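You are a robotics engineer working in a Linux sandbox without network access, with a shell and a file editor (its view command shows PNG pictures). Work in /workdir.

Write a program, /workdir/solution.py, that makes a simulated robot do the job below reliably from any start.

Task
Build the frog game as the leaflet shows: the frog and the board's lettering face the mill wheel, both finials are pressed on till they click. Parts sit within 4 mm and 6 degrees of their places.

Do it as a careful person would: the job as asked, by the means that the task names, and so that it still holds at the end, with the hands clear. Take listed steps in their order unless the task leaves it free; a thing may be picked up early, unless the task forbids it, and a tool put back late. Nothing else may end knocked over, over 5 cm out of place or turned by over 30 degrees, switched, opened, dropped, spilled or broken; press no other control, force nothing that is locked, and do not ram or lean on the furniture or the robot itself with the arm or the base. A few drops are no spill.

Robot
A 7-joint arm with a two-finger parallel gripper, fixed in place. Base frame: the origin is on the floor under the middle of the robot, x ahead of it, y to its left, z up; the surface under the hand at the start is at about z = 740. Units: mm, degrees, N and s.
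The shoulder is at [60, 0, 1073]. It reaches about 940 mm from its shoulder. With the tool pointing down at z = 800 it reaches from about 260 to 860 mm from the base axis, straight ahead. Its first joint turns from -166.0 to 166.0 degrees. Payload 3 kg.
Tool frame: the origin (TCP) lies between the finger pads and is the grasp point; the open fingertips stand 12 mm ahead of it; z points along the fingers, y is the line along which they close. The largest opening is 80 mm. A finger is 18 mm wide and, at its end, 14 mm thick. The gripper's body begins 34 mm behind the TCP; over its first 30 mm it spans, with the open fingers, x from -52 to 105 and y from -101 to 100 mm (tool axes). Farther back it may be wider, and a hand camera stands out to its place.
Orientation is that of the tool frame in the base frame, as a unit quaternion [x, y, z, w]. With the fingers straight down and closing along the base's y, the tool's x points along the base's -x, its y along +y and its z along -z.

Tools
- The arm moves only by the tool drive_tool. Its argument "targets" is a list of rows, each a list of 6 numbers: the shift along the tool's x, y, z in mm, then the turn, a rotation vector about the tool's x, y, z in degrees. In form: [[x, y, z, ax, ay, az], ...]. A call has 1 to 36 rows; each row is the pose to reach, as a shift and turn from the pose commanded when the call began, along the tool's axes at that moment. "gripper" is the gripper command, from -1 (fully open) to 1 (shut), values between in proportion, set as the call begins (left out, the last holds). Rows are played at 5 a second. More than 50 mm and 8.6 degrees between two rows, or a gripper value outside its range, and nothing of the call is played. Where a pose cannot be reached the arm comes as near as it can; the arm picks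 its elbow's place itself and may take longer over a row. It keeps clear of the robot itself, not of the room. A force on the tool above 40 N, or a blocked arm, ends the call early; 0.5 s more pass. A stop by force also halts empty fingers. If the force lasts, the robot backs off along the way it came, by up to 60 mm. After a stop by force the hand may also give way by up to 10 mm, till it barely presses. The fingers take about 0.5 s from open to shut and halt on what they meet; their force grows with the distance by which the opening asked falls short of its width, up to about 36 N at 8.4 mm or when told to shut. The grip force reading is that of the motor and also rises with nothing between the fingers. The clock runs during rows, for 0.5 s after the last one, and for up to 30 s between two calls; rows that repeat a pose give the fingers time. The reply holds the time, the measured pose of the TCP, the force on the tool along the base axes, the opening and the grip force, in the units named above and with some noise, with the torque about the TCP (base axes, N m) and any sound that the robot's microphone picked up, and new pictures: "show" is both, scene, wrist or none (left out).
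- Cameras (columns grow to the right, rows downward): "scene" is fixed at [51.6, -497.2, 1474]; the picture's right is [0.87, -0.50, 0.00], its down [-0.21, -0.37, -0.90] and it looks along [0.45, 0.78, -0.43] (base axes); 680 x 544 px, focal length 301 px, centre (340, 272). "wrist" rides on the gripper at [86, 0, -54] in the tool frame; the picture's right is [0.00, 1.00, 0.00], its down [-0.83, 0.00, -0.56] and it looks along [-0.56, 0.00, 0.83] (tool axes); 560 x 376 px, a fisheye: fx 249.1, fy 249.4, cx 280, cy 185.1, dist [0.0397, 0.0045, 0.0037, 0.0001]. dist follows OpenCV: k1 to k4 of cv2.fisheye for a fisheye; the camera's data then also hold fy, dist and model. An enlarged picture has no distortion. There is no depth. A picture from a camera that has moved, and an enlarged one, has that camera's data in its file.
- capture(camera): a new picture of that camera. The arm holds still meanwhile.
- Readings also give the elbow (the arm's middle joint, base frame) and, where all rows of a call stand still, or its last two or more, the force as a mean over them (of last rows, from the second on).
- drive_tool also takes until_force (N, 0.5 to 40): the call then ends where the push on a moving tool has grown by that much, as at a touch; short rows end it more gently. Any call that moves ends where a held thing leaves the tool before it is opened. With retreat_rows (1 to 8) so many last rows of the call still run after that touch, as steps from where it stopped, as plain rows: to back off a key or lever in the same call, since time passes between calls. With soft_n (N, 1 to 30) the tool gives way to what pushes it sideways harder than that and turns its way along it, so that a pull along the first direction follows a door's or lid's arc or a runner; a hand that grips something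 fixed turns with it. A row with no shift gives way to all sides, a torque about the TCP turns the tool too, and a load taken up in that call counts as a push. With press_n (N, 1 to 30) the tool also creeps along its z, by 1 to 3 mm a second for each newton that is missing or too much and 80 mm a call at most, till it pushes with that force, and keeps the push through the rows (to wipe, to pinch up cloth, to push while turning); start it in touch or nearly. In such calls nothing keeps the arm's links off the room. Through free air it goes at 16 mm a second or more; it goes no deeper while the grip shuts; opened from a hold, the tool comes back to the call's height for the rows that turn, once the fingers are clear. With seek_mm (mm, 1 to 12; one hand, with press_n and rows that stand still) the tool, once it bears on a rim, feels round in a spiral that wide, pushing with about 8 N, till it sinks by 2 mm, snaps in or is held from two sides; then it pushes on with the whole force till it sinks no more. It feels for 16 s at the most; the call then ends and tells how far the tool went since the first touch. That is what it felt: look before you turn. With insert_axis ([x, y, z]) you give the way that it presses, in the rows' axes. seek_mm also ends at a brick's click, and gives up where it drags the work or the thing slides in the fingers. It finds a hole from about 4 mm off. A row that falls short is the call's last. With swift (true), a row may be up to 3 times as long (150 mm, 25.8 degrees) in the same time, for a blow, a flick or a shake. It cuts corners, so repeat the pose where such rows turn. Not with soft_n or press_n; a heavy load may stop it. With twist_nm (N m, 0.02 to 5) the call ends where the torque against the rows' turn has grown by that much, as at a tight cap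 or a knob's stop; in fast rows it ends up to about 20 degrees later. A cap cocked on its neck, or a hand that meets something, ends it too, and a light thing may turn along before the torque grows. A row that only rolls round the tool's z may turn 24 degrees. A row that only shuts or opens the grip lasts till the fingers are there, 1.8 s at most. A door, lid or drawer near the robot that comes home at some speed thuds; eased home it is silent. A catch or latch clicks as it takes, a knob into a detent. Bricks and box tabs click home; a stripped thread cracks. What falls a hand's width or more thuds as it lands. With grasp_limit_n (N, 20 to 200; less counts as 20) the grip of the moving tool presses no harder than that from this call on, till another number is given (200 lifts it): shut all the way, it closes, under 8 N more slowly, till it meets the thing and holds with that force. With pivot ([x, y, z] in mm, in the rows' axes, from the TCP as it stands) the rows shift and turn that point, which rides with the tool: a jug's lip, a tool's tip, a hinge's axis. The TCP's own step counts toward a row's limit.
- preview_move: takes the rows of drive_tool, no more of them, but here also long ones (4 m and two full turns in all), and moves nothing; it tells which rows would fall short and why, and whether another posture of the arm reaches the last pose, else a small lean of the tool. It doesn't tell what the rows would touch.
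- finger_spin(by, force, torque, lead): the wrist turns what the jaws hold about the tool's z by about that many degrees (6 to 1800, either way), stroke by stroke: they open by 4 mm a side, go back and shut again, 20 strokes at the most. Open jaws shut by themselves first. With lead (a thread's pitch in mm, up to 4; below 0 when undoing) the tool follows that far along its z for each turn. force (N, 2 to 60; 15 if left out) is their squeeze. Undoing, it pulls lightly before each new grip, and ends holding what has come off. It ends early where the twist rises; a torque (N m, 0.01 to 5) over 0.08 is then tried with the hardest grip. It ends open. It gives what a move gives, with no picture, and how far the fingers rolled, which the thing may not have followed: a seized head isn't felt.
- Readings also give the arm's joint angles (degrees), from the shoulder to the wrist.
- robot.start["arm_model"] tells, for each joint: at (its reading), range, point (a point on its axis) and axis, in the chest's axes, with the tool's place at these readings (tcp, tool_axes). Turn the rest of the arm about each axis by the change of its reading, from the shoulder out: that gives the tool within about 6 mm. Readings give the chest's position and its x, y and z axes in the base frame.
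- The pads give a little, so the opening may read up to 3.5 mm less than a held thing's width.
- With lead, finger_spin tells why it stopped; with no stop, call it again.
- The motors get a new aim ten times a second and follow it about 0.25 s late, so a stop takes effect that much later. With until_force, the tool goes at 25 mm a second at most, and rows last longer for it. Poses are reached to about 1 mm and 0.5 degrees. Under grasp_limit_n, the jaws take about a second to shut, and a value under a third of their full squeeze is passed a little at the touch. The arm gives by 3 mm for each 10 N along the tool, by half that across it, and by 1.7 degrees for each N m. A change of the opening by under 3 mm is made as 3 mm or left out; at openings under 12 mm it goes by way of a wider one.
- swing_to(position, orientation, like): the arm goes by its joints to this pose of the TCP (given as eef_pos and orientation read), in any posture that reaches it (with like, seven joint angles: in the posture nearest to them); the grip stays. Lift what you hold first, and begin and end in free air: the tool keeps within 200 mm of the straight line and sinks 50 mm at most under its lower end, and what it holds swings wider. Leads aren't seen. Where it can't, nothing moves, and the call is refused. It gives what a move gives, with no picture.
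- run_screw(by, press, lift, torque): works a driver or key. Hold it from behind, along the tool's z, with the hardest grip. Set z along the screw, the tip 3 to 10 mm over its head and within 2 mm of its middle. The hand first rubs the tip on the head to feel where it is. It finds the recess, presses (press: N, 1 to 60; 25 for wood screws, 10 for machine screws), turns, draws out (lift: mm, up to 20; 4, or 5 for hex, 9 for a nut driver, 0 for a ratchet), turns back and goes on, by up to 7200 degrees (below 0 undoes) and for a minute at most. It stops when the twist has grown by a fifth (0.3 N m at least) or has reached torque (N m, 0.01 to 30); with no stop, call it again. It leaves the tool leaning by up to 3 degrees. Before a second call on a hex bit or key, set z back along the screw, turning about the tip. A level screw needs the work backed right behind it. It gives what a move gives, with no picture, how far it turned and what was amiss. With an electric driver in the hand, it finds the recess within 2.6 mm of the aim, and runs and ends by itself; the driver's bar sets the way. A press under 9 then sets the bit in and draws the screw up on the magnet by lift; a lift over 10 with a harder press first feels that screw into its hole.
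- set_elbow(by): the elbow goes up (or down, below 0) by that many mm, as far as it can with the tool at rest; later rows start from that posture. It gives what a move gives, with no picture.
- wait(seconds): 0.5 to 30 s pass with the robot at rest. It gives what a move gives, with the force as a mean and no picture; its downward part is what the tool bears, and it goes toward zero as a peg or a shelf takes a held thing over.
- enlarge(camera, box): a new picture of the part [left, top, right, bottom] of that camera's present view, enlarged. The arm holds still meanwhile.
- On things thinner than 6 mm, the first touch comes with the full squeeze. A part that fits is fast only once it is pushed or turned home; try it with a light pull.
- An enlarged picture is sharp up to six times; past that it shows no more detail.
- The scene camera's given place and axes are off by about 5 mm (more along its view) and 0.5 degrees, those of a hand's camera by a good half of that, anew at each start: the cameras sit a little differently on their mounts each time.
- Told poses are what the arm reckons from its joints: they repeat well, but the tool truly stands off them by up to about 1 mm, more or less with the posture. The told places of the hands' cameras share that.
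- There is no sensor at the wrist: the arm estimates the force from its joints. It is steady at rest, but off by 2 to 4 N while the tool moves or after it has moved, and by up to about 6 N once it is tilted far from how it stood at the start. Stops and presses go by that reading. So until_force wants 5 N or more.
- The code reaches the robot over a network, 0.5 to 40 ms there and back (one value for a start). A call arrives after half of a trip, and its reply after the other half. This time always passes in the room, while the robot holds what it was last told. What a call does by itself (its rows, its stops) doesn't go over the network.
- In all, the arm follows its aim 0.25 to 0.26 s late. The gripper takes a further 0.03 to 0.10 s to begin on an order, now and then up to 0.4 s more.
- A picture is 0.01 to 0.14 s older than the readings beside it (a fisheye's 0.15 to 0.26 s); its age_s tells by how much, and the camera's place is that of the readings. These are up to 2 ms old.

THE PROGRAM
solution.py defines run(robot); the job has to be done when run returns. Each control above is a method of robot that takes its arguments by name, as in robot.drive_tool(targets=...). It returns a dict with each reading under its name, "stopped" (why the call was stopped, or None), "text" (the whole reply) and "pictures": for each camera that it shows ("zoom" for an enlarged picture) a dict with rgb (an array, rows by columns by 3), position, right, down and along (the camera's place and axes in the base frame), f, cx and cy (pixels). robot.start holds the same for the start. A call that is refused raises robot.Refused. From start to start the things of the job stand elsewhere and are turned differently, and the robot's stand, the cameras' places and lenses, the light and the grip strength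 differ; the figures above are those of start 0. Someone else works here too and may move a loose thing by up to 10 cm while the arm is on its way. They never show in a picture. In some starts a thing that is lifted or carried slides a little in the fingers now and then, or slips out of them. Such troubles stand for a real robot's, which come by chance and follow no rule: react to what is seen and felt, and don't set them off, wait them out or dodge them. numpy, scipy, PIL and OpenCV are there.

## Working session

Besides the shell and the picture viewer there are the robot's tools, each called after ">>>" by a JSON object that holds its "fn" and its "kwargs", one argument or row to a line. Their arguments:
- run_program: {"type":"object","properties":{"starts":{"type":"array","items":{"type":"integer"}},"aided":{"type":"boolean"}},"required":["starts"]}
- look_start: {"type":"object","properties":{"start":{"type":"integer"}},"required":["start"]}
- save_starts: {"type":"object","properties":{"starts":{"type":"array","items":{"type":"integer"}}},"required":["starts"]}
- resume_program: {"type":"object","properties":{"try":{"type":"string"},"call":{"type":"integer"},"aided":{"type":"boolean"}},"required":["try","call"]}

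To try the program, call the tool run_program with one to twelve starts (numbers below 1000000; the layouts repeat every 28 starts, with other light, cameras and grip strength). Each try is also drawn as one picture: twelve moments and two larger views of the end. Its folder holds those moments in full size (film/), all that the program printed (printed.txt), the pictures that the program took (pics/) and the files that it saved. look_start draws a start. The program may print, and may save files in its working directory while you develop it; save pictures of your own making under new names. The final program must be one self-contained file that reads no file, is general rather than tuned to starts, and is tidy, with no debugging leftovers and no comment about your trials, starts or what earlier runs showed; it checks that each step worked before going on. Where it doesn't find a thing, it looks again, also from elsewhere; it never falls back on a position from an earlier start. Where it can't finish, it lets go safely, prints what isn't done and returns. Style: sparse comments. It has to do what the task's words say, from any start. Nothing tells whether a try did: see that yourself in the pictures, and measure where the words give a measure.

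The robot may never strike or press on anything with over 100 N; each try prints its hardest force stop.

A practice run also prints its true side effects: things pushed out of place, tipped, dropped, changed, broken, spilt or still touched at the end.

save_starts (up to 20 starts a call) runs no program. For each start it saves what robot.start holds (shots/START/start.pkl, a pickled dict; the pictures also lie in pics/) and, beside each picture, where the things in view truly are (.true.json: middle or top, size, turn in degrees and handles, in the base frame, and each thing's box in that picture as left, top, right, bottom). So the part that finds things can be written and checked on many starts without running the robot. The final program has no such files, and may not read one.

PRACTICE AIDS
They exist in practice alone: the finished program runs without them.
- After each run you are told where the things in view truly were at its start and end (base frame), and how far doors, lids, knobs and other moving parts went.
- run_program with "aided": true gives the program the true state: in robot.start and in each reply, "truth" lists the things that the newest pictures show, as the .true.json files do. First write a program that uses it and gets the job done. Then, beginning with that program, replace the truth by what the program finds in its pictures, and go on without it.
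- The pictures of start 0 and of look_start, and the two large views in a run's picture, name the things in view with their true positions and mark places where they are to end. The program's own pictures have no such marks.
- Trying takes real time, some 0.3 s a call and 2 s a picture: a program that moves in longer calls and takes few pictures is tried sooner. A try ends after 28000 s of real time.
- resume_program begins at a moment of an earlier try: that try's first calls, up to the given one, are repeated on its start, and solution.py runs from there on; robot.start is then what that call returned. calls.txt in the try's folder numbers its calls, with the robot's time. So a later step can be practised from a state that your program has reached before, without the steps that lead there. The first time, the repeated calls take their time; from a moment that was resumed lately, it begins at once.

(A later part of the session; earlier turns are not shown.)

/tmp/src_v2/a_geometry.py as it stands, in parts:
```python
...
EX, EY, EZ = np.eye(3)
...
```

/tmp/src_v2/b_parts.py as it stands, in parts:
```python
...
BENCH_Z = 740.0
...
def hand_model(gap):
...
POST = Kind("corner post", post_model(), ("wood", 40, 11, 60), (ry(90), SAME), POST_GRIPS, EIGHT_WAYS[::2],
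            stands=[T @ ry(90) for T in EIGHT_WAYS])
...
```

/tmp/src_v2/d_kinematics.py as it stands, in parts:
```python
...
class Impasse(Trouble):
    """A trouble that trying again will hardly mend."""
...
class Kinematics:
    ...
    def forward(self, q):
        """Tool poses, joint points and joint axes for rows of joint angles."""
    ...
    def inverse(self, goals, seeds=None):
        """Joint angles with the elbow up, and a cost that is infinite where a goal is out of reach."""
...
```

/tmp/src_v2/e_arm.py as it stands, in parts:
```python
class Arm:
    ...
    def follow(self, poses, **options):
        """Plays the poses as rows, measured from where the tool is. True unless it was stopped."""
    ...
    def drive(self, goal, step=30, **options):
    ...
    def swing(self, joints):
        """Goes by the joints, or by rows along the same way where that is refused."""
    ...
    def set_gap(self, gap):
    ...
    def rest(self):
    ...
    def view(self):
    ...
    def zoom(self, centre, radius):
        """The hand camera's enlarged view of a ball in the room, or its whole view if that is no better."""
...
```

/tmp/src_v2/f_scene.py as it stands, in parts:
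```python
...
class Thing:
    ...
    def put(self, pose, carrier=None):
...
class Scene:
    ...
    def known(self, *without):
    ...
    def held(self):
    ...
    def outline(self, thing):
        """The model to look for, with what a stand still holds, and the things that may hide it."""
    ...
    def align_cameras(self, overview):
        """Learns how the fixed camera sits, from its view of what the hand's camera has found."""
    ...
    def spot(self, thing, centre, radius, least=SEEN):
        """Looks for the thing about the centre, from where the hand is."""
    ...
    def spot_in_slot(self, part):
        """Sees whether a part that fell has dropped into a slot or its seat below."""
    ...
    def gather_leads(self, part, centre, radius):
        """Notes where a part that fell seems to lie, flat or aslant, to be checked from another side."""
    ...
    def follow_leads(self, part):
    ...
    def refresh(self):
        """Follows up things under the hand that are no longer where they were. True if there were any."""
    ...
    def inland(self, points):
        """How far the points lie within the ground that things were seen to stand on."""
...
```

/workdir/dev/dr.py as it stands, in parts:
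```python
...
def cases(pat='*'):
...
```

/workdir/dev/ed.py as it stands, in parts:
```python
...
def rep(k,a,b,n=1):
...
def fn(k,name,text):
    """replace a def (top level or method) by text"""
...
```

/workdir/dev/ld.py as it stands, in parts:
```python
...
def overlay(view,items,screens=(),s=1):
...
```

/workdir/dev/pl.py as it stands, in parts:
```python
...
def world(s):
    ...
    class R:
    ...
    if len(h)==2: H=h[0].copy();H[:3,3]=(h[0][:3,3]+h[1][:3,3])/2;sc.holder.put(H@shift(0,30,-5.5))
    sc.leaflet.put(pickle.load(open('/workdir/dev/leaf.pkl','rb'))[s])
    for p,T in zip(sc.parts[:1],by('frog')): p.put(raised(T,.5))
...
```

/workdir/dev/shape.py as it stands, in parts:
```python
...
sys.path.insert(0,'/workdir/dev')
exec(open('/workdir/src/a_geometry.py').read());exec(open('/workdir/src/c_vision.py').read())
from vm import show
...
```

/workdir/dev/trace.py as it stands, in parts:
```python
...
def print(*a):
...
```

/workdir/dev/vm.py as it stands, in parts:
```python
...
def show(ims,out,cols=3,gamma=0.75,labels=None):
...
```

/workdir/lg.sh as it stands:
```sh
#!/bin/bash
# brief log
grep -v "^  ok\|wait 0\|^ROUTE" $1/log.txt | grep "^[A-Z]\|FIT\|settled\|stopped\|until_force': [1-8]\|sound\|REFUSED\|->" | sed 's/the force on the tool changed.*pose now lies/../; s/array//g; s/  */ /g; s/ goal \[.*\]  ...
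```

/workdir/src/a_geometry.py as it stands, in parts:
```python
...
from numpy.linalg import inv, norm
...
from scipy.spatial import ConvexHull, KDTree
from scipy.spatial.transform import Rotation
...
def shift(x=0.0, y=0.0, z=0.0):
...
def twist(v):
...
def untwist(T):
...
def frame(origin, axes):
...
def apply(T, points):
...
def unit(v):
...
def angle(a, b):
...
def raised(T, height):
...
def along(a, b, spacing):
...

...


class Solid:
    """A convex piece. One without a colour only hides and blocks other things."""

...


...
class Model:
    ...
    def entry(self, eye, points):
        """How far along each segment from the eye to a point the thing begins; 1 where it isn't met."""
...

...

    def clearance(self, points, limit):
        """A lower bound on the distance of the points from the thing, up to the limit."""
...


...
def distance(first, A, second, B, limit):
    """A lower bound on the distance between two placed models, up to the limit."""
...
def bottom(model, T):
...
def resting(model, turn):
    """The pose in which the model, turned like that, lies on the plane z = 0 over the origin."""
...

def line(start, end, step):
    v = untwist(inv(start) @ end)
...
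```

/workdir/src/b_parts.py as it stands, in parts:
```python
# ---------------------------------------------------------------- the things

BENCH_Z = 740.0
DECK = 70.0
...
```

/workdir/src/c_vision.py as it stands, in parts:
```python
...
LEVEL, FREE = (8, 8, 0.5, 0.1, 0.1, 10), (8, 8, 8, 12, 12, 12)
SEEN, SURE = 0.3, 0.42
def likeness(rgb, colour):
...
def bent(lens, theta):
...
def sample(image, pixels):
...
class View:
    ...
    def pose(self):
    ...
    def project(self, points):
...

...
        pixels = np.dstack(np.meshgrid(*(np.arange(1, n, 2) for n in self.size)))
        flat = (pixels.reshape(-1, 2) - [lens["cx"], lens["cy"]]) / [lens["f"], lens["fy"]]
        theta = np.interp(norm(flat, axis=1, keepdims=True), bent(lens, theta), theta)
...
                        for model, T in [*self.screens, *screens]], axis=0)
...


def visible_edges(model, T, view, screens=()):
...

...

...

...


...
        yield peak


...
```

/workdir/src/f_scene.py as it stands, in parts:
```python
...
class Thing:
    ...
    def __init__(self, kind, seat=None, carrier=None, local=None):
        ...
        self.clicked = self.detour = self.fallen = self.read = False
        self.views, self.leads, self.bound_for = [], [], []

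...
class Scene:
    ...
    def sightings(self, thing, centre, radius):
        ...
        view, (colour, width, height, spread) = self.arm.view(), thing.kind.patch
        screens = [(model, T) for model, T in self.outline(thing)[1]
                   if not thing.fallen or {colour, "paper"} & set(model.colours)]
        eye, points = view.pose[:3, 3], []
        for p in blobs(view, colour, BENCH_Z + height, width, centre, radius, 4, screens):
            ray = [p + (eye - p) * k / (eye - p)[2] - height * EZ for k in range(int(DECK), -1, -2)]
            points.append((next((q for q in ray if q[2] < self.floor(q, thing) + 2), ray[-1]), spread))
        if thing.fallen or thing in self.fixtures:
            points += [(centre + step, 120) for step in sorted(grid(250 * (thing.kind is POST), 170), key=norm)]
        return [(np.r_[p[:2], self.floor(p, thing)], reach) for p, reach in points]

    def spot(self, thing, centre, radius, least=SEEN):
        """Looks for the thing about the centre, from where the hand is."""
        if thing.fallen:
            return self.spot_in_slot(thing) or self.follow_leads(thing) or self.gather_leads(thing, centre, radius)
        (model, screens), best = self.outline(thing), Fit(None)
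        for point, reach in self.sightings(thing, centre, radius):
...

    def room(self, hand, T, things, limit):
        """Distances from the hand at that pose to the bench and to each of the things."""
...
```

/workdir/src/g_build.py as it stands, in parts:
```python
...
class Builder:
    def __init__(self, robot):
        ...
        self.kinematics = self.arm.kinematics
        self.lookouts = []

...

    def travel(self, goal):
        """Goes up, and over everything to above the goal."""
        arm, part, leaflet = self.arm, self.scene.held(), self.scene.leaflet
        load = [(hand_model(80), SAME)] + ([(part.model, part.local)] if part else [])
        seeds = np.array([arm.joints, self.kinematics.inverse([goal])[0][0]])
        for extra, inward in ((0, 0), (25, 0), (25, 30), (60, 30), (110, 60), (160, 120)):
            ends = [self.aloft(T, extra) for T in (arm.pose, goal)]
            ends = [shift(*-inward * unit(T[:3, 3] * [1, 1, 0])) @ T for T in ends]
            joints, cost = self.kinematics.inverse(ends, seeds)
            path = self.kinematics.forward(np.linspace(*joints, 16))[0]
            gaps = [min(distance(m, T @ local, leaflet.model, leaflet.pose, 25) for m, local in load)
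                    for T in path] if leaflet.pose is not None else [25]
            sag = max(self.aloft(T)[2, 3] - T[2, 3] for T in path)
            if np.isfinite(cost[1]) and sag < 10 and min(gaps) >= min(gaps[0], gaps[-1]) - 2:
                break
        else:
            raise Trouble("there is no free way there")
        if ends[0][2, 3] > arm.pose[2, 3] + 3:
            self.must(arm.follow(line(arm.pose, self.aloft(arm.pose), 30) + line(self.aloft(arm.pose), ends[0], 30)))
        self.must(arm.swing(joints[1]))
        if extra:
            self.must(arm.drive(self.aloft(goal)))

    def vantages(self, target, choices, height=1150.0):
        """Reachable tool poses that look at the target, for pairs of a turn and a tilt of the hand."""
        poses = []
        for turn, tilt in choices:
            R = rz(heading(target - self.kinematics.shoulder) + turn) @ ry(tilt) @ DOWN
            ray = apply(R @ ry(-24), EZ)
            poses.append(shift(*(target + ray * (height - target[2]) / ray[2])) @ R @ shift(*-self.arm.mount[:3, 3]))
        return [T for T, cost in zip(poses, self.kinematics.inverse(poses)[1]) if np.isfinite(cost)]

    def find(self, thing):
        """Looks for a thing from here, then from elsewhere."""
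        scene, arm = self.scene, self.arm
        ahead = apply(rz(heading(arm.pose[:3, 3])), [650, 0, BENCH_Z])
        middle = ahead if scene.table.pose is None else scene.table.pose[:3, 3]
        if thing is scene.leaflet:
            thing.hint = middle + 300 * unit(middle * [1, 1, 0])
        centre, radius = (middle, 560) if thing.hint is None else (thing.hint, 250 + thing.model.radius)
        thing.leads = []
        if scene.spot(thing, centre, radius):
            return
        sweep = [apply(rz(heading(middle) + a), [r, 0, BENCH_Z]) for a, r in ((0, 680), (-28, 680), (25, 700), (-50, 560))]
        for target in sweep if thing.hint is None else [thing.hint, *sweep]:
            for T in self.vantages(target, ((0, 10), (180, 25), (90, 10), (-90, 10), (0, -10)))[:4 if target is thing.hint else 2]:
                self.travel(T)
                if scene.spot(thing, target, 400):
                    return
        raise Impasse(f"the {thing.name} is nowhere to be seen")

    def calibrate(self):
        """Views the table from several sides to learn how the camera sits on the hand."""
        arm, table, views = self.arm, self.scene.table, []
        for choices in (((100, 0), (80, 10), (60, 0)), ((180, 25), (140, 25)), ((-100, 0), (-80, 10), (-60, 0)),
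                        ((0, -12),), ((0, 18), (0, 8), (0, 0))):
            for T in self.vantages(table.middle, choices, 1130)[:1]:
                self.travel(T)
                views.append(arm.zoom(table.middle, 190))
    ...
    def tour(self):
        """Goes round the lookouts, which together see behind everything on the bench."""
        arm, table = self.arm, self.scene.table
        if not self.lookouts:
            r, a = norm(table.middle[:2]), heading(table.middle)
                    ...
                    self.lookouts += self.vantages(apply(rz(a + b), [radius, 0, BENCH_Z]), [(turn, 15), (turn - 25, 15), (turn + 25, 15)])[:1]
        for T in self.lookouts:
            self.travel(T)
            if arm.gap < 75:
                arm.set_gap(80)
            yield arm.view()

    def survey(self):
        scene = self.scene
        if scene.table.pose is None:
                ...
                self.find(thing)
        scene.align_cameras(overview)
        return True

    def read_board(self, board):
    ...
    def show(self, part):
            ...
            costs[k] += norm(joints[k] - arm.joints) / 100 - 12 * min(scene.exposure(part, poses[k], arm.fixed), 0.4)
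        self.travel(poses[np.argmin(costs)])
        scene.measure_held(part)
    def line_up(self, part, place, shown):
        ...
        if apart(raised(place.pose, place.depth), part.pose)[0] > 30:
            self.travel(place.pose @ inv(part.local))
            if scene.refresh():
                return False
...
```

```bash
cd /workdir && grep -c "def ranges" src/c_vision.py && cat > /tmp/e.py <<'P'
import sys; sys.path.insert(0,'/workdir/dev')
from ed import *
fn('c','ranges','''
    def surface(self, screens):
        """For each pixel of a fisheye view, the point seen there on the placed models or the bench."""
        lens, eye, theta = self.lens, self.pose[:3, 3], np.linspace(0, 1.6, 200)
        pixels = np.dstack(np.meshgrid(*(np.arange(1, n, 2) for n in self.size)))
        flat = (pixels.reshape(-1, 2) - [lens["cx"], lens["cy"]]) / [lens["f"], lens["fy"]]
        theta = np.interp(norm(flat, axis=1, keepdims=True), bent(lens, theta), theta)
        rays = np.c_[unit(flat) * np.sin(theta), np.cos(theta)] @ self.pose[:3, :3].T
        rays *= (eye[2] - BENCH_Z) / np.maximum(-rays[:, 2:], 0.1)
        first = np.min([model.entry(apply(inv(T), eye), apply(inv(T), eye + rays))
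                        for model, T in [*self.screens, *screens]], axis=0)
        return cv2.resize((eye + first[:, None] * rays).reshape(*pixels.shape[:2], 3), self.size)
''')
rep('a','''    def clearance(self''','''    def filling(self, step):
        """Points on a lattice inside the thing."""
        points = lattice(self.low + 0.4, self.high, step).reshape(-1, 3)
        inside = [(points @ s.planes[:, :3].T + s.planes[:, 3]).max(1) < 0 for s in self.solids]
        return points[np.any(inside, axis=0)]

    def clearance(self''')
rep('a','''class Solid:''','''def lattice(low, high, step):
    return np.stack(np.meshgrid(*(np.arange(a, b, step) for a, b in zip(low, high)), indexing="ij"), axis=-1)


class Solid:''')
open('/workdir/src/c_vision.py','a').write('''class Change:
    """Where a view shows something new in the model's colours, against an earlier one from the same place."""

    def __init__(self, model, view, screens, earlier, screens_then):
        surface, near = view.surface(screens), np.ones((3, 3), np.uint8)
        old, new = np.log(sample(earlier.rgb, earlier.project(surface)) + 10), np.log(view.rgb + 10)
        old += np.median(new - old, axis=(0, 1))
        old, new = (np.dstack([0.5 * logs.mean(2), np.diff(logs, axis=2)]) for logs in (old, new))
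        excess = np.maximum(new - cv2.dilate(old, near), cv2.erode(old, near) - new) + abs(new - old)
        coloured = np.max([likeness(view.rgb, colour) for colour in set(model.colours)], axis=0)
        self.view, self.depth = view, np.float32(norm(surface - view.pose[:3, 3], axis=2))
        self.fresh = np.float32(np.clip(excess.max(2) / 0.15 - 0.5, 0, 1) * (0.3 + 0.7 * coloured))
        moved = cv2.dilate(np.uint8(norm(surface - view.surface(screens_then), axis=2) > 4), near)
        self.fresh[moved > 0] = 0.45 * coloured[moved > 0]

    def votes(self, points):
        """For and against something new being at the points of a lattice."""
        pixels = self.view.project(points).reshape(len(points), -1, 2)
        seen = sample(self.depth, pixels).ravel() > norm(points - self.view.pose[:3, 3], axis=-1).ravel()
        seen &= np.all((pixels > 0) & (pixels < self.view.size - 1), axis=2).ravel()
        return ((sample(self.fresh, pixels).ravel() - 0.45) * seen).reshape(points.shape[:-1])


def novelties(model, changes, centre, radius, count):
    """The likeliest places of something new of the model's size."""
    points = lattice([*centre[:2] - radius, BENCH_Z + 4], [*centre[:2] + radius, BENCH_Z + 220], 7)
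    votes = sum(change.votes(points) for change in changes)
    mass = gaussian_filter(np.maximum(votes - 0.5, 0) ** 2, model.radius / 21, mode="constant")
    for _ in range(count):
        peak = points.reshape(-1, 3)[mass.argmax()]
        mass[norm(points - peak, axis=-1) < model.radius + 15] = 0
        yield peak


def fillings(model, changes, centre, count):
    """Distinct poses near the centre in which the model best fills what is new, best first."""
    step, reach = np.clip(model.radius / 20, 2, 5), 8 + 0.4 * model.radius
    extent = model.radius + reach + 3 * step
    votes = np.float32(sum(change.votes(lattice(centre - extent, centre + extent, step)) for change in changes))
    strides, votes = np.array(votes.strides) // 4, gaussian_filter(votes, 0.6).ravel()
    body = np.random.default_rng(0).permutation(model.filling(2))[:120] - model.middle
    offsets = lattice([-(reach // step)] * 3, [reach // step + 1] * 3, 1).reshape(-1, 3)
    offsets = offsets[(norm(offsets, axis=1) <= reach / step) & (offsets.sum(1) % 2 == 0)]
    found = []
    for turn in Rotation.random(int(40 * model.radius), 0).as_matrix():
        cells = np.rint((body @ turn.T + extent) / step) @ strides
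        scores = votes[np.int32(offsets @ strides)[:, None] + np.int32(cells)].mean(1)
        T = frame(centre, turn) @ shift(*-model.middle)
        scores[bottom(model, T) + step * offsets[:, 2] < BENCH_Z - 2 * step] = -9
        found.append((scores.max(), shift(*step * offsets[scores.argmax()]) @ T))
    poses = []
    for _, T in sorted(found, key=lambda item: -item[0]):
        if len(poses) < count and all(norm(T[:3, :3] - other[:3, :3]) > 0.35 for other in poses):
            poses.append(T)
    return poses


''')
rep('a','from scipy.spatial import','from scipy.ndimage import gaussian_filter\nfrom scipy.spatial import')
P
python3 /tmp/e.py
cat > dev/t1.py <<'P'
from dr import *
for name,a,b in cases(sys.argv[1]):
    if b['me']['centre'][2]<700: continue
    m=b['kind'].model;t=time.time()
    ch=[Change(m,v,b['screens'],u,a['screens']) for u,v in zip(a['full'],b['full'])];t1=time.time()
    N=list(novelties(m,ch,b['hint'],450,3))
    print(name,b['kind'].name[:6],b['me']['centre'][2],b['me']['tilt'],[int(norm(p-b['me']['centre'])) for p in N],f'{t1-t:.0f}+{time.time()-t1:.0f}s',end=' | ',flush=True)
P
cd dev && export OMP_NUM_THREADS=1 && (python3 t1.py '4[5-7]*' > /tmp/o1 & python3 t1.py '4[89]*,5*' > /tmp/o2; wait; cat /tmp/o1 /tmp/o2)
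```

```text
1
45r01 corner 808.0 0 [79, 219, 62] 3+1s | 45r02 hoop 779.0 0 [197, 138, 183] 3+1s | 45r04 finial 824.0 90 [4, 289, 36] 3+1s | 45r05 frog 777.0 0 [15, 58, 63] 2+1s | 45r06 back b 799.0 0 [30, 123, 176] 3+1s | 45r07 mill w 754.0 90 [16, 230, 57] 2+1s | 46r01 finial 824.0 90 [3, 35, 35] 3+1s | 46r02 corner 751.0 90 [19, 63, 88] 3+1s | 46r03 back b 807.0 0 [368, 553, 516] 3+1s | 46r05 mill w 754.0 0 [135, 124, 88] 3+1s | 46r06 hoop 759.0 59 [29, 37, 40] 2+1s | 46r07 frog 759.0 99 [16, 57, 82] 2+1s | 47r01 corner 872.0 0 [3, 272, 265] 3+1s | 47r02 finial 754.0 90 [4, 36, 502] 3+1s | 47r03 mill w 754.0 0 [7, 53, 42] 3+1s | 47r04 hoop 744.0 90 [22, 42, 56] 3+1s | 47r05 back b 803.0 23 [94, 58, 123] 2+1s | 47r06 frog 853.0 0 [28, 47, 61] 2+1s | 48r01 back b 807.0 95 [58, 93, 124] 3+1s | 48r02 hoop 779.0 13 [23, 53, 40] 3+1s | 48r03 side b 786.0 0 [53, 61, 98] 3+1s | 48r04 frog 853.0 0 [18, 50, 56] 3+1s | 48r05 finial 781.0 71 [9, 28, 33] 2+1s | 48r07 corner 751.0 90 [7, 76, 80] 2+1s | 49r01 corner 872.0 0 [5, 73, 82] 3+1s | 49r02 back b 804.0 68 [41, 112, 192] 3+1s | 49r03 hoop 795.0 0 [26, 224, 53] 3+1s | 49r04 side b 794.0 8 [45, 111, 150] 3+1s | 49r05 mill w 825.0 37 [6, 48, 43] 2+1s | 49r06 frog 759.0 99 [17, 55, 81] 2+1s | 49r07 finial 765.0 0 [252, 256, 316] 2+1s | 50r01 side b 786.0 0 [24, 89, 135] 3+1s | 50r02 frog 777.0 0 [12, 56, 70] 3+1s | 50r03 corner 809.0 21 [27, 306, 304] 3+1s | 50r04 hoop 744.0 90 [21, 51, 256] 3+1s | 50r05 mill w 816.0 43 [7, 42, 50] 2+1s | 50r06 finial 824.0 90 [11, 26, 32] 2+1s | 50r07 back b 768.0 69 [30, 125, 171] 2+1s | 51r01 back b 816.0 57 [58, 97, 117] 3+1s | 51r02 mill w 754.0 90 [11, 43, 43] 3+1s | 51r03 hoop 779.0 0 [187, 241, 222] 3+1s | 51r05 corner 751.0 90 [17, 64, 90] 3+1s | 51r06 frog 777.0 0 [21, 46, 61] 3+1s | 51r07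 finial 757.0 0 [4, 37, 36] 2+1s | 
```

```bash
cd /workdir && cat >> src/c_vision.py <<'P'
def best_of(model, poses, views, screens):
    """The best fit that starts from one of these rough poses."""
    step = np.clip(model.radius / 20, 2, 4)
    offsets = lattice([-step, -step, -2 * step], [step + 1, step + 1, 2 * step + 1], step).reshape(-1, 3)
    return max((fit(model, T, views, FREE, screens, reaches=(2.5 * step, 1.5 * step, step, 2, 1, 0.6))
                for _, T in rank(model, poses, offsets, views, screens, step)[:8]), key=lambda f: f.evidence)


P
cat > dev/t1.py <<'P'
from dr import *
for name,a,b in cases(sys.argv[1]):
    if b['me']['centre'][2]<700 or name in '45r01 45r02 46r03 51r03': continue
    m=b['kind'].model
    ch=[Change(m,v,b['screens'],u,a['screens']) for u,v in zip(a['full'],b['full'])];t=time.time()
    p=next(novelties(m,ch,b['hint'],450,3))
    P=fillings(m,ch,p,120);t1=time.time()
    f=best_of(m,P,b['zooms'][:3],b['screens'])
    c=apply(f.pose,m.hull);c=(c.min(0)+c.max(0))/2
    e=min(norm(c-b['me']['centre']),norm(apply(f.pose,m.middle)-b['me']['centre']))
    print(name,b['kind'].name[:6],f"e{e:.0f} t{angle(f.pose[:3,2],EZ):.0f}/{b['me']['tilt']} m{f.merit:.2f} n{f.count} {t1-t:.0f}+{time.time()-t1:.0f}s",'XXX'*int(e>5),end=' | ',flush=True)
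    cv2.imwrite(f'/tmp/d_{name}.jpg',np.hstack([cv2.resize(overlay(v,[(m,f.pose)],b['screens']),(300,300),interpolation=cv2.INTER_AREA) for v in b['zooms'][:2]])[...,::-1])
    pickle.dump(f.pose,open(f'/tmp/d_{name}.pkl','wb'))
P
cd dev && export OMP_NUM_THREADS=1 && (python3 t1.py '4[5-8]*' > /tmp/o1 & python3 t1.py '49*,5*' > /tmp/o2; wait; cat /tmp/o1 /tmp/o2)
```

```text
45r04 finial e1 t90/90 m0.54 n390 1+2s  | 45r05 frog e0 t0/0 m0.47 n726 3+4s  | 45r06 back b e6 t4/0 m0.35 n894 9+3s XXX | 45r07 mill w e3 t11/90 m0.27 n463 2+1s  | 46r01 finial e1 t92/90 m0.57 n396 1+2s  | 46r02 corner e22 t67/90 m0.14 n695 3+3s XXX | 46r05 mill w e121 t156/0 m0.00 n0 2+0s XXX | 46r06 hoop e2 t67/59 m0.29 n652 3+2s  | 46r07 frog e2 t98/99 m0.40 n572 3+3s  | 47r01 corner e2 t0/0 m0.58 n472 3+3s  | 47r02 finial e1 t91/90 m0.53 n406 1+2s  | 47r03 mill w e1 t0/0 m0.59 n465 2+2s  | 47r04 hoop e1 t89/90 m0.48 n606 3+2s  | 47r05 back b e26 t156/23 m0.20 n474 9+2s XXX | 47r06 frog e1 t0/0 m0.45 n711 3+4s  | 48r01 back b e1 t95/95 m0.75 n1625 9+3s  | 48r02 hoop e2 t59/13 m0.38 n397 3+2s  | 48r03 side b e1 t0/0 m0.59 n628 3+2s  | 48r04 frog e0 t0/0 m0.48 n672 3+4s  | 48r05 finial e1 t71/71 m0.52 n447 1+2s  | 48r07 corner e6 t90/90 m0.42 n647 3+3s XXX | 49r01 corner e1 t0/0 m0.50 n491 3+3s  | 49r02 back b e5 t64/68 m0.33 n771 9+3s  | 49r03 hoop e2 t26/0 m0.36 n541 3+2s  | 49r04 side b e47 t1/8 m0.65 n611 3+2s XXX | 49r05 mill w e1 t37/37 m0.60 n435 2+2s  | 49r06 frog e1 t99/99 m0.38 n620 3+3s  | 49r07 finial e260 t61/0 m0.00 n0 1+0s XXX | 50r01 side b e1 t0/0 m0.59 n630 3+2s  | 50r02 frog e1 t0/0 m0.48 n739 3+3s  | 50r03 corner e4 t159/21 m0.42 n442 3+3s  | 50r04 hoop e1 t90/90 m0.48 n607 3+2s  | 50r05 mill w e1 t43/43 m0.70 n352 2+2s  | 50r06 finial e1 t90/90 m0.58 n415 1+2s  | 50r07 back b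 e1 t69/69 m0.71 n1606 9+3s  | 51r01 back b e1 t56/57 m0.68 n1641 8+3s  | 51r02 mill w e1 t180/90 m0.67 n441 2+2s  | 51r05 corner e1 t90/90 m0.49 n753 3+3s  | 51r06 frog e1 t0/0 m0.49 n741 3+3s  | 51r07 finial e1 t0/0 m0.59 n319 1+1s  | 
```

```bash
cd /workdir && cat > /tmp/e.py <<'P'
import sys; sys.path.insert(0,'/workdir/dev')
from ed import *
fn('c','best_of','''
def best_of(model, poses, views, screens):
    """The best fit from these rough poses, tried again turned over, tipped and slid along."""
    step = np.clip(model.radius / 20, 2, 4)

    def fits(poses, offsets, count):
        return [fit(model, T, views, FREE, screens, reaches=(2.5 * step, 1.5 * step, step, 2, 1, 0.6))
                for _, T in rank(model, poses, offsets, views, screens, step)[:count]]

    near = lattice([-step, -step, -3 * step], [step + 1, step + 1, 2 * step + 1], step).reshape(-1, 3)
    best = max(fits(poses, near, 8), key=lambda f: f.evidence)
    for _ in range(5):
        flipped, tipped = ([best.pose @ shift(*model.middle) @ turn(a) @ shift(*-model.middle)
                            for turn in (rx, ry, rz) for a in angles] for angles in ((0, 180), (-40, -20, -8, 8, 20, 40)))
        slides = lattice([-7] * 3, [8] * 3, 1).reshape(-1, 3) * (model.high - model.low) / 21
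        slides = step * np.unique(np.rint(slides / step), axis=0) @ best.pose[:3, :3].T
        found = max(fits(flipped, slides, 6) + fits(tipped, near, 5), key=lambda f: f.evidence)
        if found.evidence < 1.02 * best.evidence:
            break
        best = found
    return best
''')
P
python3 /tmp/e.py; cd dev && export OMP_NUM_THREADS=1 && (python3 t1.py '45r0[67],46r0[267],47r05,48r0[27]' > /tmp/o1 & python3 t1.py '49r0[2346],50r03,51r05' > /tmp/o2; wait; cat /tmp/o1 /tmp/o2); python3 - <<'P'
import cv2
from vm import show
N='45r06 45r07 46r02 46r06 47r05 48r02 49r02 49r03 49r04 50r03'.split()
show([cv2.imread(f'/tmp/d_{n}.jpg')[...,::-1] for n in N],'/workdir/v/a.jpg',3,labels=N)
P
```

```text
45r06 back b e1 t0/0 m0.57 n1157 9+6s  | 45r07 mill w e0 t0/90 m0.60 n432 2+4s  | 46r02 corner e22 t67/90 m0.14 n695 3+5s XXX | 46r06 hoop e1 t59/59 m0.39 n652 3+4s  | 46r07 frog e2 t98/99 m0.40 n589 3+8s  | 47r05 back b e37 t134/23 m0.30 n542 8+9s XXX | 48r02 hoop e2 t59/13 m0.38 n397 2+3s  | 48r07 corner e1 t90/90 m0.49 n650 3+6s  | 49r02 back b e1 t68/68 m0.62 n772 9+6s  | 49r03 hoop e1 t3/0 m0.45 n442 3+4s  | 49r04 side b e47 t1/8 m0.65 n611 3+3s XXX | 49r06 frog e1 t99/99 m0.39 n623 3+9s  | 50r03 corner e1 t22/21 m0.59 n511 3+6s  | 51r05 corner e1 t90/90 m0.49 n753 3+4s  | 
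```

View /workdir/v/a.jpg

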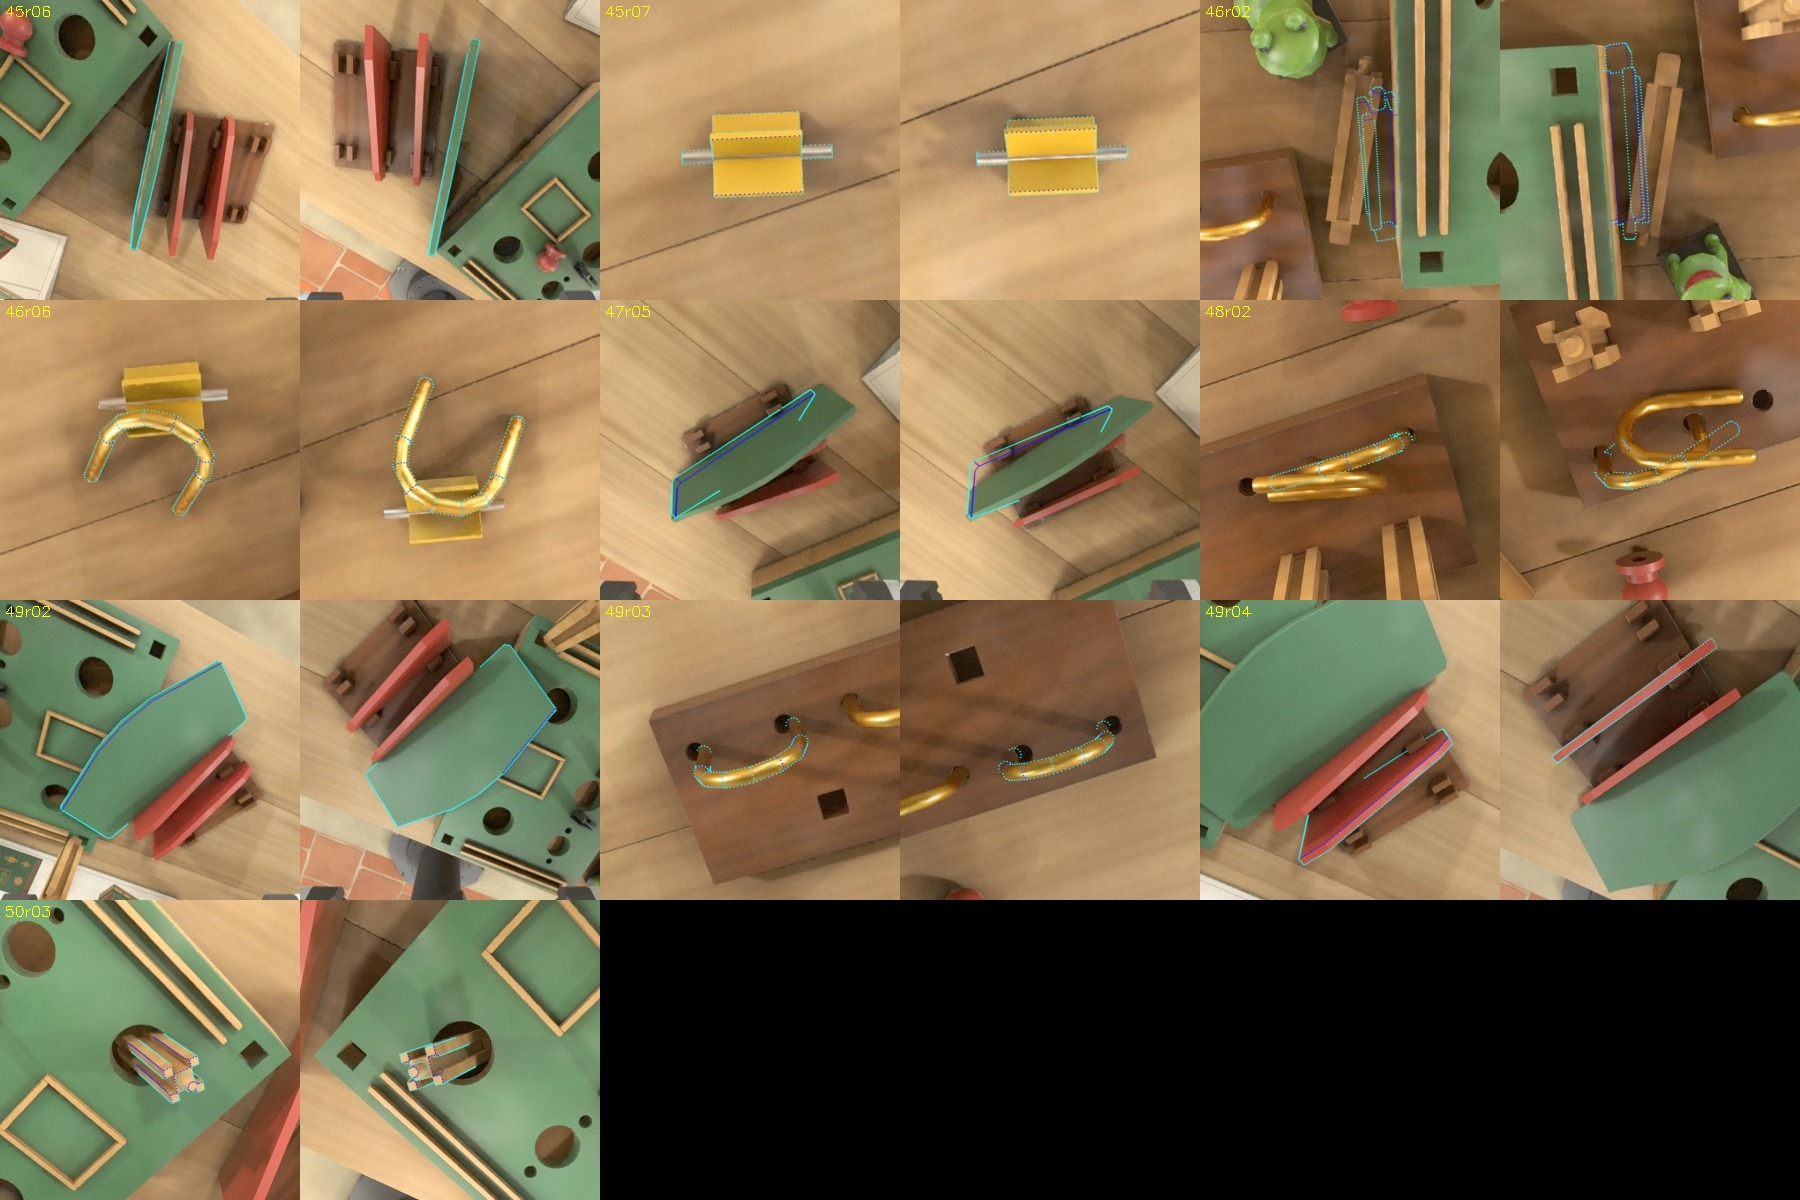

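```bash
cd /workdir && cat > /tmp/e.py <<'P'
import sys; sys.path.insert(0,'/workdir/dev')
from ed import *
fn('f','gather_leads','')
fn('f','follow_leads','''
    def identify(self, part, poses, views):
        """Settles how a part that fell lies, from rough poses and close views from several sides."""
        model, screens, middle = part.model, self.screens(part), apply(poses[0], part.model.middle)
        rests = [shift(*middle[:2], floor) @ resting(model, turn) for turn in part.kind.lies
                 for floor in {self.floor(middle + step) for step in grid(30, 30)}]
        flat = search(model, rests, 15 + 0.5 * model.radius, views, screens)
        fits = [best_of(model, starts, views, screens) for starts in (poses, [flat.pose])]
        found = self.rest(part, max(fits, key=lambda f: f.evidence * (0.2 + self.alone(part, f.pose))), views)
        if found.merit > SEEN and found.evidence > 20 and self.alone(part, found.pose):
            part.put(found.pose)
            part.views, part.fallen = views, True
        return part.pose is not None
''')
fn('f','vacant','''
    def alone(self, thing, pose):
        return all(norm(apply(pose, thing.model.middle) - t.middle) > 12 for t in self.known(thing) if t.kind is thing.kind)

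    def vacant(self, thing, pose):
        others = [t for t in self.known(thing) if t.carrier is not thing]
        return self.alone(thing, pose) and all(distance(thing.model, pose, t.model, t.pose, 0) > -5 for t in others)
''')
rep('f','''        screens = [(model, T) for model, T in self.outline(thing)[1]
                   if not thing.fallen or {colour, "paper"} & set(model.colours)]
''','')
rep('f','centre, radius, 4, screens):','centre, radius, 4, self.outline(thing)[1]):')
rep('f','''        if thing.fallen or thing in self.fixtures:
            points += [(centre + step, 120) for step in sorted(grid(250 * (thing.kind is POST), 170), key=norm)]
''','''        if thing in self.fixtures:
            points.append((centre, 120))
''')
rep('f','''        if thing.fallen:
            return self.spot_in_slot(thing) or self.follow_leads(thing) or self.gather_leads(thing, centre, radius)
''','')
rep('f','self.views, self.leads, self.bound_for = [], [], []','self.views, self.bound_for = [], []')
rep('g','        thing.leads = []\n','')
rep('g','self.lookouts = []','self.lookouts, self.album = [], []')
rep('g','''    def find(self, thing):
        """Looks for a thing from here, then from elsewhere."""
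''','''    def find(self, thing):
        if thing.fallen and self.scene.spot_in_slot(thing):
            return
        ways = (self.look_for_news, self.look_by_colour) if thing.fallen else (self.look_by_colour, self.look_for_news)
        if not any(way(thing) for way in ways):
            raise Impasse(f"the {thing.name} is nowhere to be seen")

    def look_for_news(self, part):
        """Looks for a part where the bench is no longer as it was."""
        scene, model = self.scene, part.model
        if not self.album or part in scene.fixtures:
            return False
        changes = [Change(model, view, scene.screens(), *then) for view, then in zip(self.tour(), self.album)]
        for peak in novelties(model, changes, part.hint, 550, 3):
            poses, views = fillings(model, changes, peak, 120), []
            middle = apply(poses[0], model.middle)
            for T in self.vantages(middle, ((0, 5), (90, 5), (180, 15), (-90, 5), (180, 28), (0, 20), (45, 20), (-45, 20)))[:3]:
                self.travel(T)
                views.append(self.arm.zoom(middle, model.radius + 35))
            if views and scene.identify(part, poses, views):
                return True
        return False

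    def look_by_colour(self, thing):
        """Looks for a thing that lies in a usual way: from here, then from elsewhere."""
''')
rep('g','''        if scene.spot(thing, centre, radius):
            return
''','''        least = SURE if thing.fallen else SEEN
        if scene.spot(thing, centre, radius, least):
            return True
''')
rep('g','''                if scene.spot(thing, target, 400):
                    return
        raise Impasse(f"the {thing.name} is nowhere to be seen")''','''                if scene.spot(thing, target, 400, least):
                    return True
        return False''')
rep('g','''        for T in self.lookouts:
            self.travel(T)
            if arm.gap < 75:
                arm.set_gap(80)
            yield arm.view()
''','''        for T in self.lookouts:
            self.travel(T)
            if arm.gap < 75:
                arm.set_gap(80)
            views.append(arm.view())
            self.scene.refresh()
        return views
''')
rep('g','''        arm, table = self.arm, self.scene.table
        if not self.lookouts:''','''        arm, table, views = self.arm, self.scene.table, []
        if not self.lookouts:''')
rep('g','''        scene.align_cameras(overview)
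''','''        scene.align_cameras(overview)
        self.album = [(view, scene.screens()) for view in self.tour()]
''')
rep('a','''    def clearance(self''','''    def headroom(self, points, up, margin):
        """How far each point has to go up to be over the thing by the margin; below zero where it may sink."""
        rise = np.full(len(points), -np.inf)
        near = np.flatnonzero(norm(np.cross(points - self.middle, up), axis=1) < self.radius + margin)
        for solid in self.solids if len(near) else []:
            rate = solid.planes[:, :3] @ up + 1e-9
            t = (margin - points[near] @ solid.planes[:, :3].T - solid.planes[:, 3]) / rate
            leave = np.where(rate > 0, t, np.inf).min(1)
            rise[near] = np.where(np.where(rate < 0, t, -np.inf).max(1) < leave, np.maximum(rise[near], leave), rise[near])
        return rise

    def clearance(self''')
rep('f','''    def room(self''','''    def headroom(self, path, margin):
        """How far over each pose the hand and its load clear everything; below zero where they may sink."""
        part = self.held()
        body = np.vstack([hand_model(round(self.arm.gap)).wire[::5], *([apply(part.local, part.model.wire[::2])] if part else [])])
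        points = np.vstack([apply(T, body) for T in path])
        rises = [model.headroom(apply(inv(T), points), T[2, :3], margin) for model, T in self.screens(part)]
        return np.max([BENCH_Z + 45 - points[:, 2], *rises], axis=0).reshape(len(path), -1).max(1)

    def room(self''')
fn('g','travel','''
    def travel(self, goal):
        """Goes up, and over everything to above the goal."""
        arm = self.arm
        seeds = np.array([arm.joints, self.kinematics.inverse([goal])[0][0]])
        for extra, inward in ((0, 0), (25, 0), (25, 30), (60, 30), (110, 60), (160, 120), (230, 120)):
            ends = [self.aloft(T, extra) for T in (arm.pose, goal)]
            ends = [shift(*-inward * unit(T[:3, 3] * [1, 1, 0])) @ T if norm(T[:2, 3]) > 550 else T for T in ends]
            joints, cost = self.kinematics.inverse(ends, seeds)
            path = self.kinematics.forward(np.linspace(*joints, 24))[0]
            wanting = self.scene.headroom(path, 20)
            sag = max(self.aloft(T)[2, 3] - T[2, 3] for T in path)
            if np.isfinite(cost[1]) and sag < 10 and wanting.max() <= max(0, wanting[0], wanting[-1]) + 3:
                break
        else:
            return self.carry(self.aloft(goal), 25)
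        if ends[0][2, 3] > arm.pose[2, 3] + 3:
            self.must(arm.follow(line(arm.pose, self.aloft(arm.pose), 30) + line(self.aloft(arm.pose), ends[0], 30)))
        self.must(arm.swing(joints[1]))
        if extra:
            self.must(arm.drive(self.aloft(goal)))

    def carry(self, goal, margin=16):
        """Goes to the goal without haste, and no higher than what stands in the way calls for."""
        arm, start = self.arm, self.arm.pose
        joints = np.linspace(arm.joints, self.kinematics.inverse([goal])[0][0], 41)
        turns, ways = self.kinematics.forward(joints)[0], []
        for bulge in (0, 40, 90, 150, 250):
            path = [frame((1 - s) * start[:3, 3] + s * goal[:3, 3], T[:3, :3]) for s, T in zip(np.linspace(0, 1, 41), turns)]
            for T, inward in zip(path, bulge * np.sin(np.linspace(0, np.pi, 41))):
                T[:2, 3] += np.clip(480 - norm(T[:2, 3]), -inward, inward) * unit(T[:2, 3])
            rise = maximum_filter(self.scene.headroom(path, margin).clip(0), 3)
            rise = np.minimum(np.maximum.accumulate(rise), np.maximum.accumulate(rise[::-1])[::-1])
            path = list(map(raised, path, rise))
            missed = np.isinf(self.kinematics.inverse(path, joints)[1]).sum()
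            ways.append((rise.mean() + 0.15 * bulge + 40 * missed, path))
        self.must(arm.follow(paced([start, *min(ways, key=lambda way: way[0])[1]], 22)))
''')
rep('a','''

# ---------------------------------------------------------------- the things''' if 0 else '''def line(start''','''def paced(poses, step):
    """Evenly spaced rows along a chain of poses."""
    rows, due = [], 0.0
    for A, B in zip(poses, poses[1:]):
        v = untwist(inv(A) @ B)
        length = max(norm(v[:3]) / step, norm(v[3:]) / 8, 1e-9)
        rows += [A @ twist(v * s / length) for s in np.arange(due, length)]
        due = (due - length) % 1
    return rows[1:] + [poses[-1]]


def line(start''')
P
python3 /tmp/e.py; sed -n 45,70p dev/pl.py
```

```text
        if until(): break
        t=time.time();c=b.route(p,p.pose)
        out+=f' {p.name[:2]}'
        if not c:
            d=b.plan_nudge(p)
            if not d: return out+' NONE'
            out+=f' DRAG{norm(d[1]):.0f}({time.time()-t:.0f}s)';p.put(shift(*d[1])@p.pose);continue
        out+='%.0f:%d%s'%(c.cost,angle(c.grip.at(p.pose)[:3,2],-EZ)+.5,'L'*int(c.grip.lean[2,2]<.999))
        if c.place.stand is not p.seat.stand: out+=f'[w{c.grip.width:.0f}>{c.place.stand and c.place.stand.name} {angle(c.place.pose[:3,2],EZ):.0f} {time.time()-t:.0f}s]'
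        p.put(c.place.pose,c.place.stand);p.detour=False
    return out
if __name__=='__main__':
  for s in map(int,sys.argv[1:]) if sys.argv[1:] else range(28):
    b=world(s);out=[f'{s:2d}:']
    def aside(p): p.detour=True;out.append(' ASIDE'+sim(b,p,lambda:not p.detour))
    b.put_aside=aside
    for p in b.scene.parts:
        if p.kind is POST or p.kind is BACK: b.share_seats(p);b.fetch_finials(p)
        if p.pose is not None: b.share_seats(p)
        out.append(f' {p.name[:4]} ?' if p.pose is None else sim(b,p,lambda:p.seated))
        p.put(p.seat.pose,p.seat.stand)
    print(''.join(out),flush=True)
```

```bash
cd /workdir && cat > /tmp/e.py <<'P'
import sys; sys.path.insert(0,'/workdir/dev')
from ed import *
rep('a','import gaussian_filter','import gaussian_filter, maximum_filter')
rep('g','''            self.travel(place.pose @ inv(part.local))
''','''            self.carry(raised(place.pose @ inv(part.local), place.depth + 32))
''')
rep('g','self.travel(poses[np.argmin(costs)])','self.carry(poses[np.argmin(costs)])')
rep('g','''                        self.travel(T)
                        break''','''                        self.carry(raised(T, 30))
                        break''')
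rep('g','''            ways.append((rise.mean() + 0.15 * bulge + 40 * missed, path))''','''            overhang = -self.scene.inland(np.array(path)[:, :3, 3]).clip(None, 0).mean() if self.scene.held() else 0
            ways.append((rise.mean() + overhang + 0.15 * bulge + 40 * missed, path))''')
P
python3 /tmp/e.py; grep -H "slipped\|slid" runs/02[34]*/printed.txt | cut -c6-100; for r in 021_start38 $(grep -l "hoop it slipped" runs/02[34]*/printed.txt | cut -d/ -f2); do grep -B7 -m1 "PRINT hoop.* slipped" runs/$r/log.txt | cut -c1-200; done
```

```text
023_start45/printed.txt:[113] hoop it slipped out of the fingers
024_start51/printed.txt:[163] hoop it slipped out of the fingers
  #100 131s drive 5 {'until_force': 9} [664.2, 360.9, 846.3] F [-0.6, 0.9, 0.3] g 27.3 
  #101 133s drive 7 {'until_force': 9} [665.4, 360.9, 816.5] F [-1.3, 0.8, 0.7] g 27.3 
  #102 133s drive 1 {'until_force': 9} [664.5, 361.9, 812.2] F [-1.0, 0.0, 1.5] g 27.3 
  settled [-0.46  0.71  0.16] [-0.05  0.03 -0.21] goal [664.96 361.19 812.04] q [ 25.  42.   9. 108.  23.   3.  52.]
  #103 135s drive 2 {'gripper': 1.0} [665.1, 361.5, 811.9] F [-1.7, -0.1, 1.3] g 7.7 
  #104 136s drive 5 {} [665.0, 361.4, 833.6] F [-2.2, -0.4, -1.1] g 0.0 stopped in row 5: the held thing left the tool; the commanded pose is now the measured one
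  #105 137s drive 2 {'gripper': 0.5} [665.0, 361.4, 833.4] F [-2.0, -0.2, -1.2] g 19.9 
PRINT hoop: it slipped out of the fingers
  #108 144s drive 4 {'until_force': 9} [647.2, 413.4, 847.7] F [0.2, 0.6, 1.9] g 21.3 
  #109 146s drive 7 {'until_force': 9} [646.7, 413.8, 816.7] F [-1.6, -1.0, 0.6] g 21.3 
  #110 147s drive 1 {'until_force': 9} [646.2, 414.0, 812.6] F [-1.0, -1.2, 0.6] g 21.3 
  settled [-0.2   0.25 -0.22] [-0.01  0.07  0.03] goal [646.4  413.75 812.82] q [36. 49. -1. 84.  2. 47. 74.]
  #111 148s drive 2 {'gripper': 1.0} [646.2, 414.1, 812.6] F [-1.0, -1.1, 0.7] g 7.3 
  #112 150s drive 5 {} [646.2, 414.0, 836.7] F [-1.3, 0.2, -0.4] g 0.0 stopped in row 5: the held thing left the tool; the commanded pose is now the measured one
  #113 151s drive 2 {'gripper': 0.5} [646.1, 413.9, 836.3] F [-1.5, 0.3, -0.3] g 20.0 
PRINT hoop it slipped out of the fingers
  #158 206s drive 4 {'until_force': 9} [599.8, 362.8, 846.6] F [-0.2, 1.7, 0.6] g 21.8 
  #159 207s drive 7 {'until_force': 9} [600.2, 363.1, 815.9] F [-0.7, 0.2, -0.4] g 21.8 
  #160 208s drive 1 {'until_force': 9} [599.5, 362.6, 812.6] F [-1.1, -0.2, -0.9] g 21.8 
  settled [-0.06 -0.47  0.69] [-0.04 -0.01 -0.22] goal [599.56 363.07 811.91] q [  30.   40.    2.  100.   11.   46. -124.]
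  #161 209s drive 2 {'gripper': 1.0} [599.0, 363.5, 812.7] F [-0.8, -0.2, -0.7] g 7.3 
  #162 211s drive 4 {} [598.7, 363.1, 836.4] F [-2.0, 1.1, -0.5] g 0.0 stopped in row 4: the held thing left the tool; the commanded pose is now the measured one
  #163 212s drive 2 {'gripper': 0.5} [598.7, 363.1, 836.4] F [-2.1, 1.2, -0.4] g 20.1 
PRINT hoop it slipped out of the fingers
```

```bash
cd /workdir && ./lg.sh runs/022_start38 150 | awk '/^PICK hoop/{p=1} /^PICK corner/{p=0} p' | grep -v "measure_stand\|align" | cut -c1-150 | head -60
```

```text
PICK hoop
 FIT30 measure hoop q=0.86/0.56 n=149 [666. 363. 779.] -45/0 d [-0.1 -0.1 0. 0. -0. -0.1] tr [ 1.1 0.4 -0.3] -45/0
 settled [ 0.02 -0.43 0.03] [-0.14 0.07 -0.22] q [ 24. 42. 9. 108. 23. 3. 52.]
 FIT31 measure_held hoop q=0.86/0.56 n=232 [666. 363. 803.] -46/1 d [-0.2 -0.2 -0.1 -0.8 -0.2 0.1] tr [1.2 0.2 0.1] -46/1
 -> (0.9, ([ 0.1, -1.8, 65.8]), ([-0. , 0.46, -0.89]), ([-1., -0., 0.]), 0.0, 'game table', ([393., 589., 790.])) 0.0s
LODGE hoop
 FIT33 measure_held hoop q=0.85/0.53 n=315 [395. 588. 871.] -100/5 d [-0.7 -0.6 -1.1 -5.3 -1.1 0.4] tr [ 1.3 -0.6 -0.7] -100/6
SLID from 0.38 n=313 True
 settled [ 0.05 0.08 22.38] [-0.13 0.08 0.21] q [ 63. 34. 1. 102. -33. 41. -172.]
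 #122 161s drive 21 {'until_force': 7} [391.3, 591.1, 856.0] F [-1.0, 0.0, 1.6] g 7.7 stopped in row 21: .. on the row's line, as far along as the too
INSPECT
 FIT34 confirm hoop q=0.75/0.44 n=246 [392. 590. 823.] -100/0 d [ 0.3 0.1 -0.2 0.1 -0. 0.1] tr [ 0.8 -0. -0.2] -100/0
 -> (0.5, ([ 0.7, 0. , 66.4]), ([-0.17, 0. , -0.98]), ([-1., 0., 0.]), 21.5, 'game table', ([365., 432., 790.])) 0.2s
PICK hoop
 FIT36 measure hoop q=0.88/0.62 n=107 [730. 299. 780.] -45/0 d [ 0. -0.1 0. 0. -0. -0. ] tr [ 1.1 0.1 -0.6] -45/0
 settled [-0.04 0.61 0.24] [-0.2 0.09 0.31] q [22. 54. 1. 73. 11. 57. 61.]
 FIT37 measure_held hoop q=0.83/0.56 n=265 [730. 299. 804.] -45/1 d [ 0. -0.7 0.3 -0.9 -0. -0.2] tr [ 1.3 -0.1 -0.8] -45/1
 -> (0.0, ([ 0.4, 0.8, 66.4]), ([-0.18, -0.01, -0.98]), ([-1., 0., 0.]), 0.0, 'game table', ([365., 432., 790.])) 0.0s
LODGE hoop
 FIT39 measure_held hoop q=0.76/0.46 n=279 [364. 432. 870.] 80/1 d [-0.3 1.6 -0.2 1. -0.1 0.6] tr [ 0.9 1.9 -0.1] 80/2
 settled [-0.11 -0.05 22.58] [ 0. 0. -0.] q [ 53. 18. 3. 124. -7. 48. -20.]
 #157 200s drive 21 {'until_force': 7} [366.6, 432.5, 877.2] F [0.3, -0.2, 0.4] g 7.0 stopped in row 7: .. on the row's line, as far along as the tool
SHOW hoop
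 FIT40 measure_held hoop q=0.83/0.55 n=272 [366. 433. 943.] 50/1 d [-0.1 -0.5 0. -0.6 -0.6 0. ] tr [0.6 0.2 0.1] 50/1
 FIT42 measure_held hoop q=0.80/0.51 n=280 [365. 431. 870.] 80/1 d [0.2 0.3 0.1 0.1 0.8 0.2] tr [ 0.3 1.8 -0.6] 80/1
 settled [ 0.22 0.19 22.35] [-0.44 -0.16 -0.5 ] q [ 54. 18. 2. 124. -6. 48. -21.]
 #176 219s drive 21 {'until_force': 7} [366.0, 433.1, 877.1] F [0.4, -0.8, -1.2] g 7.0 stopped in row 7: .. on the row's line, as far along as the too
 FIT44 measure_held hoop q=0.79/0.50 n=279 [365. 432. 869.] 80/0 d [-0.1 -0.1 -0.1 -0.2 -0.1 -0.2] tr [ 0.6 1.1 -0.4] 80/1
 settled [-0.02 -0.42 22.34] [ 0.41 0.22 -0.04] q [ 54. 18. 2. 124. -8. 48. -19.]
 #187 228s drive 21 {'until_force': 7} [366.6, 432.5, 874.8] F [-0.2, -0.1, 0.5] g 7.0 stopped in row 8: .. on the row's line, as far along as the too
 FIT46 measure_held hoop q=0.84/0.52 n=279 [365. 432. 870.] 80/0 d [ 0. -0. -0.1 -0.3 -0.1 -0.1] tr [ 0.6 0.5 -0.8] 80/0
 settled [ 0.39 -0.34 21.87] [-0. 0.35 0.32] q [ 53. 18. 2. 124. -8. 48. -18.]
 #198 240s drive 20 {'until_force': 7} [366.4, 431.3, 856.4] F [-2.2, 0.3, 1.5] g 7.0 stopped in row 20: .. on the row's line, as far along as the too
INSPECT
 FIT47 confirm hoop q=0.77/0.46 n=249 [366. 432. 824.] -99/0 d [ 0.2 0.2 0.2 -0.2 0.4 0.4] tr [ 0.3 -0.2 -0.8] 80/0
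 -> (0.4, ([-0., 0., 97.]), ([ 0., -0., -1.]), ([-1., -0., -0.]), 36.0, 'game table', ([545., 617., 792.])) 0.2s
```

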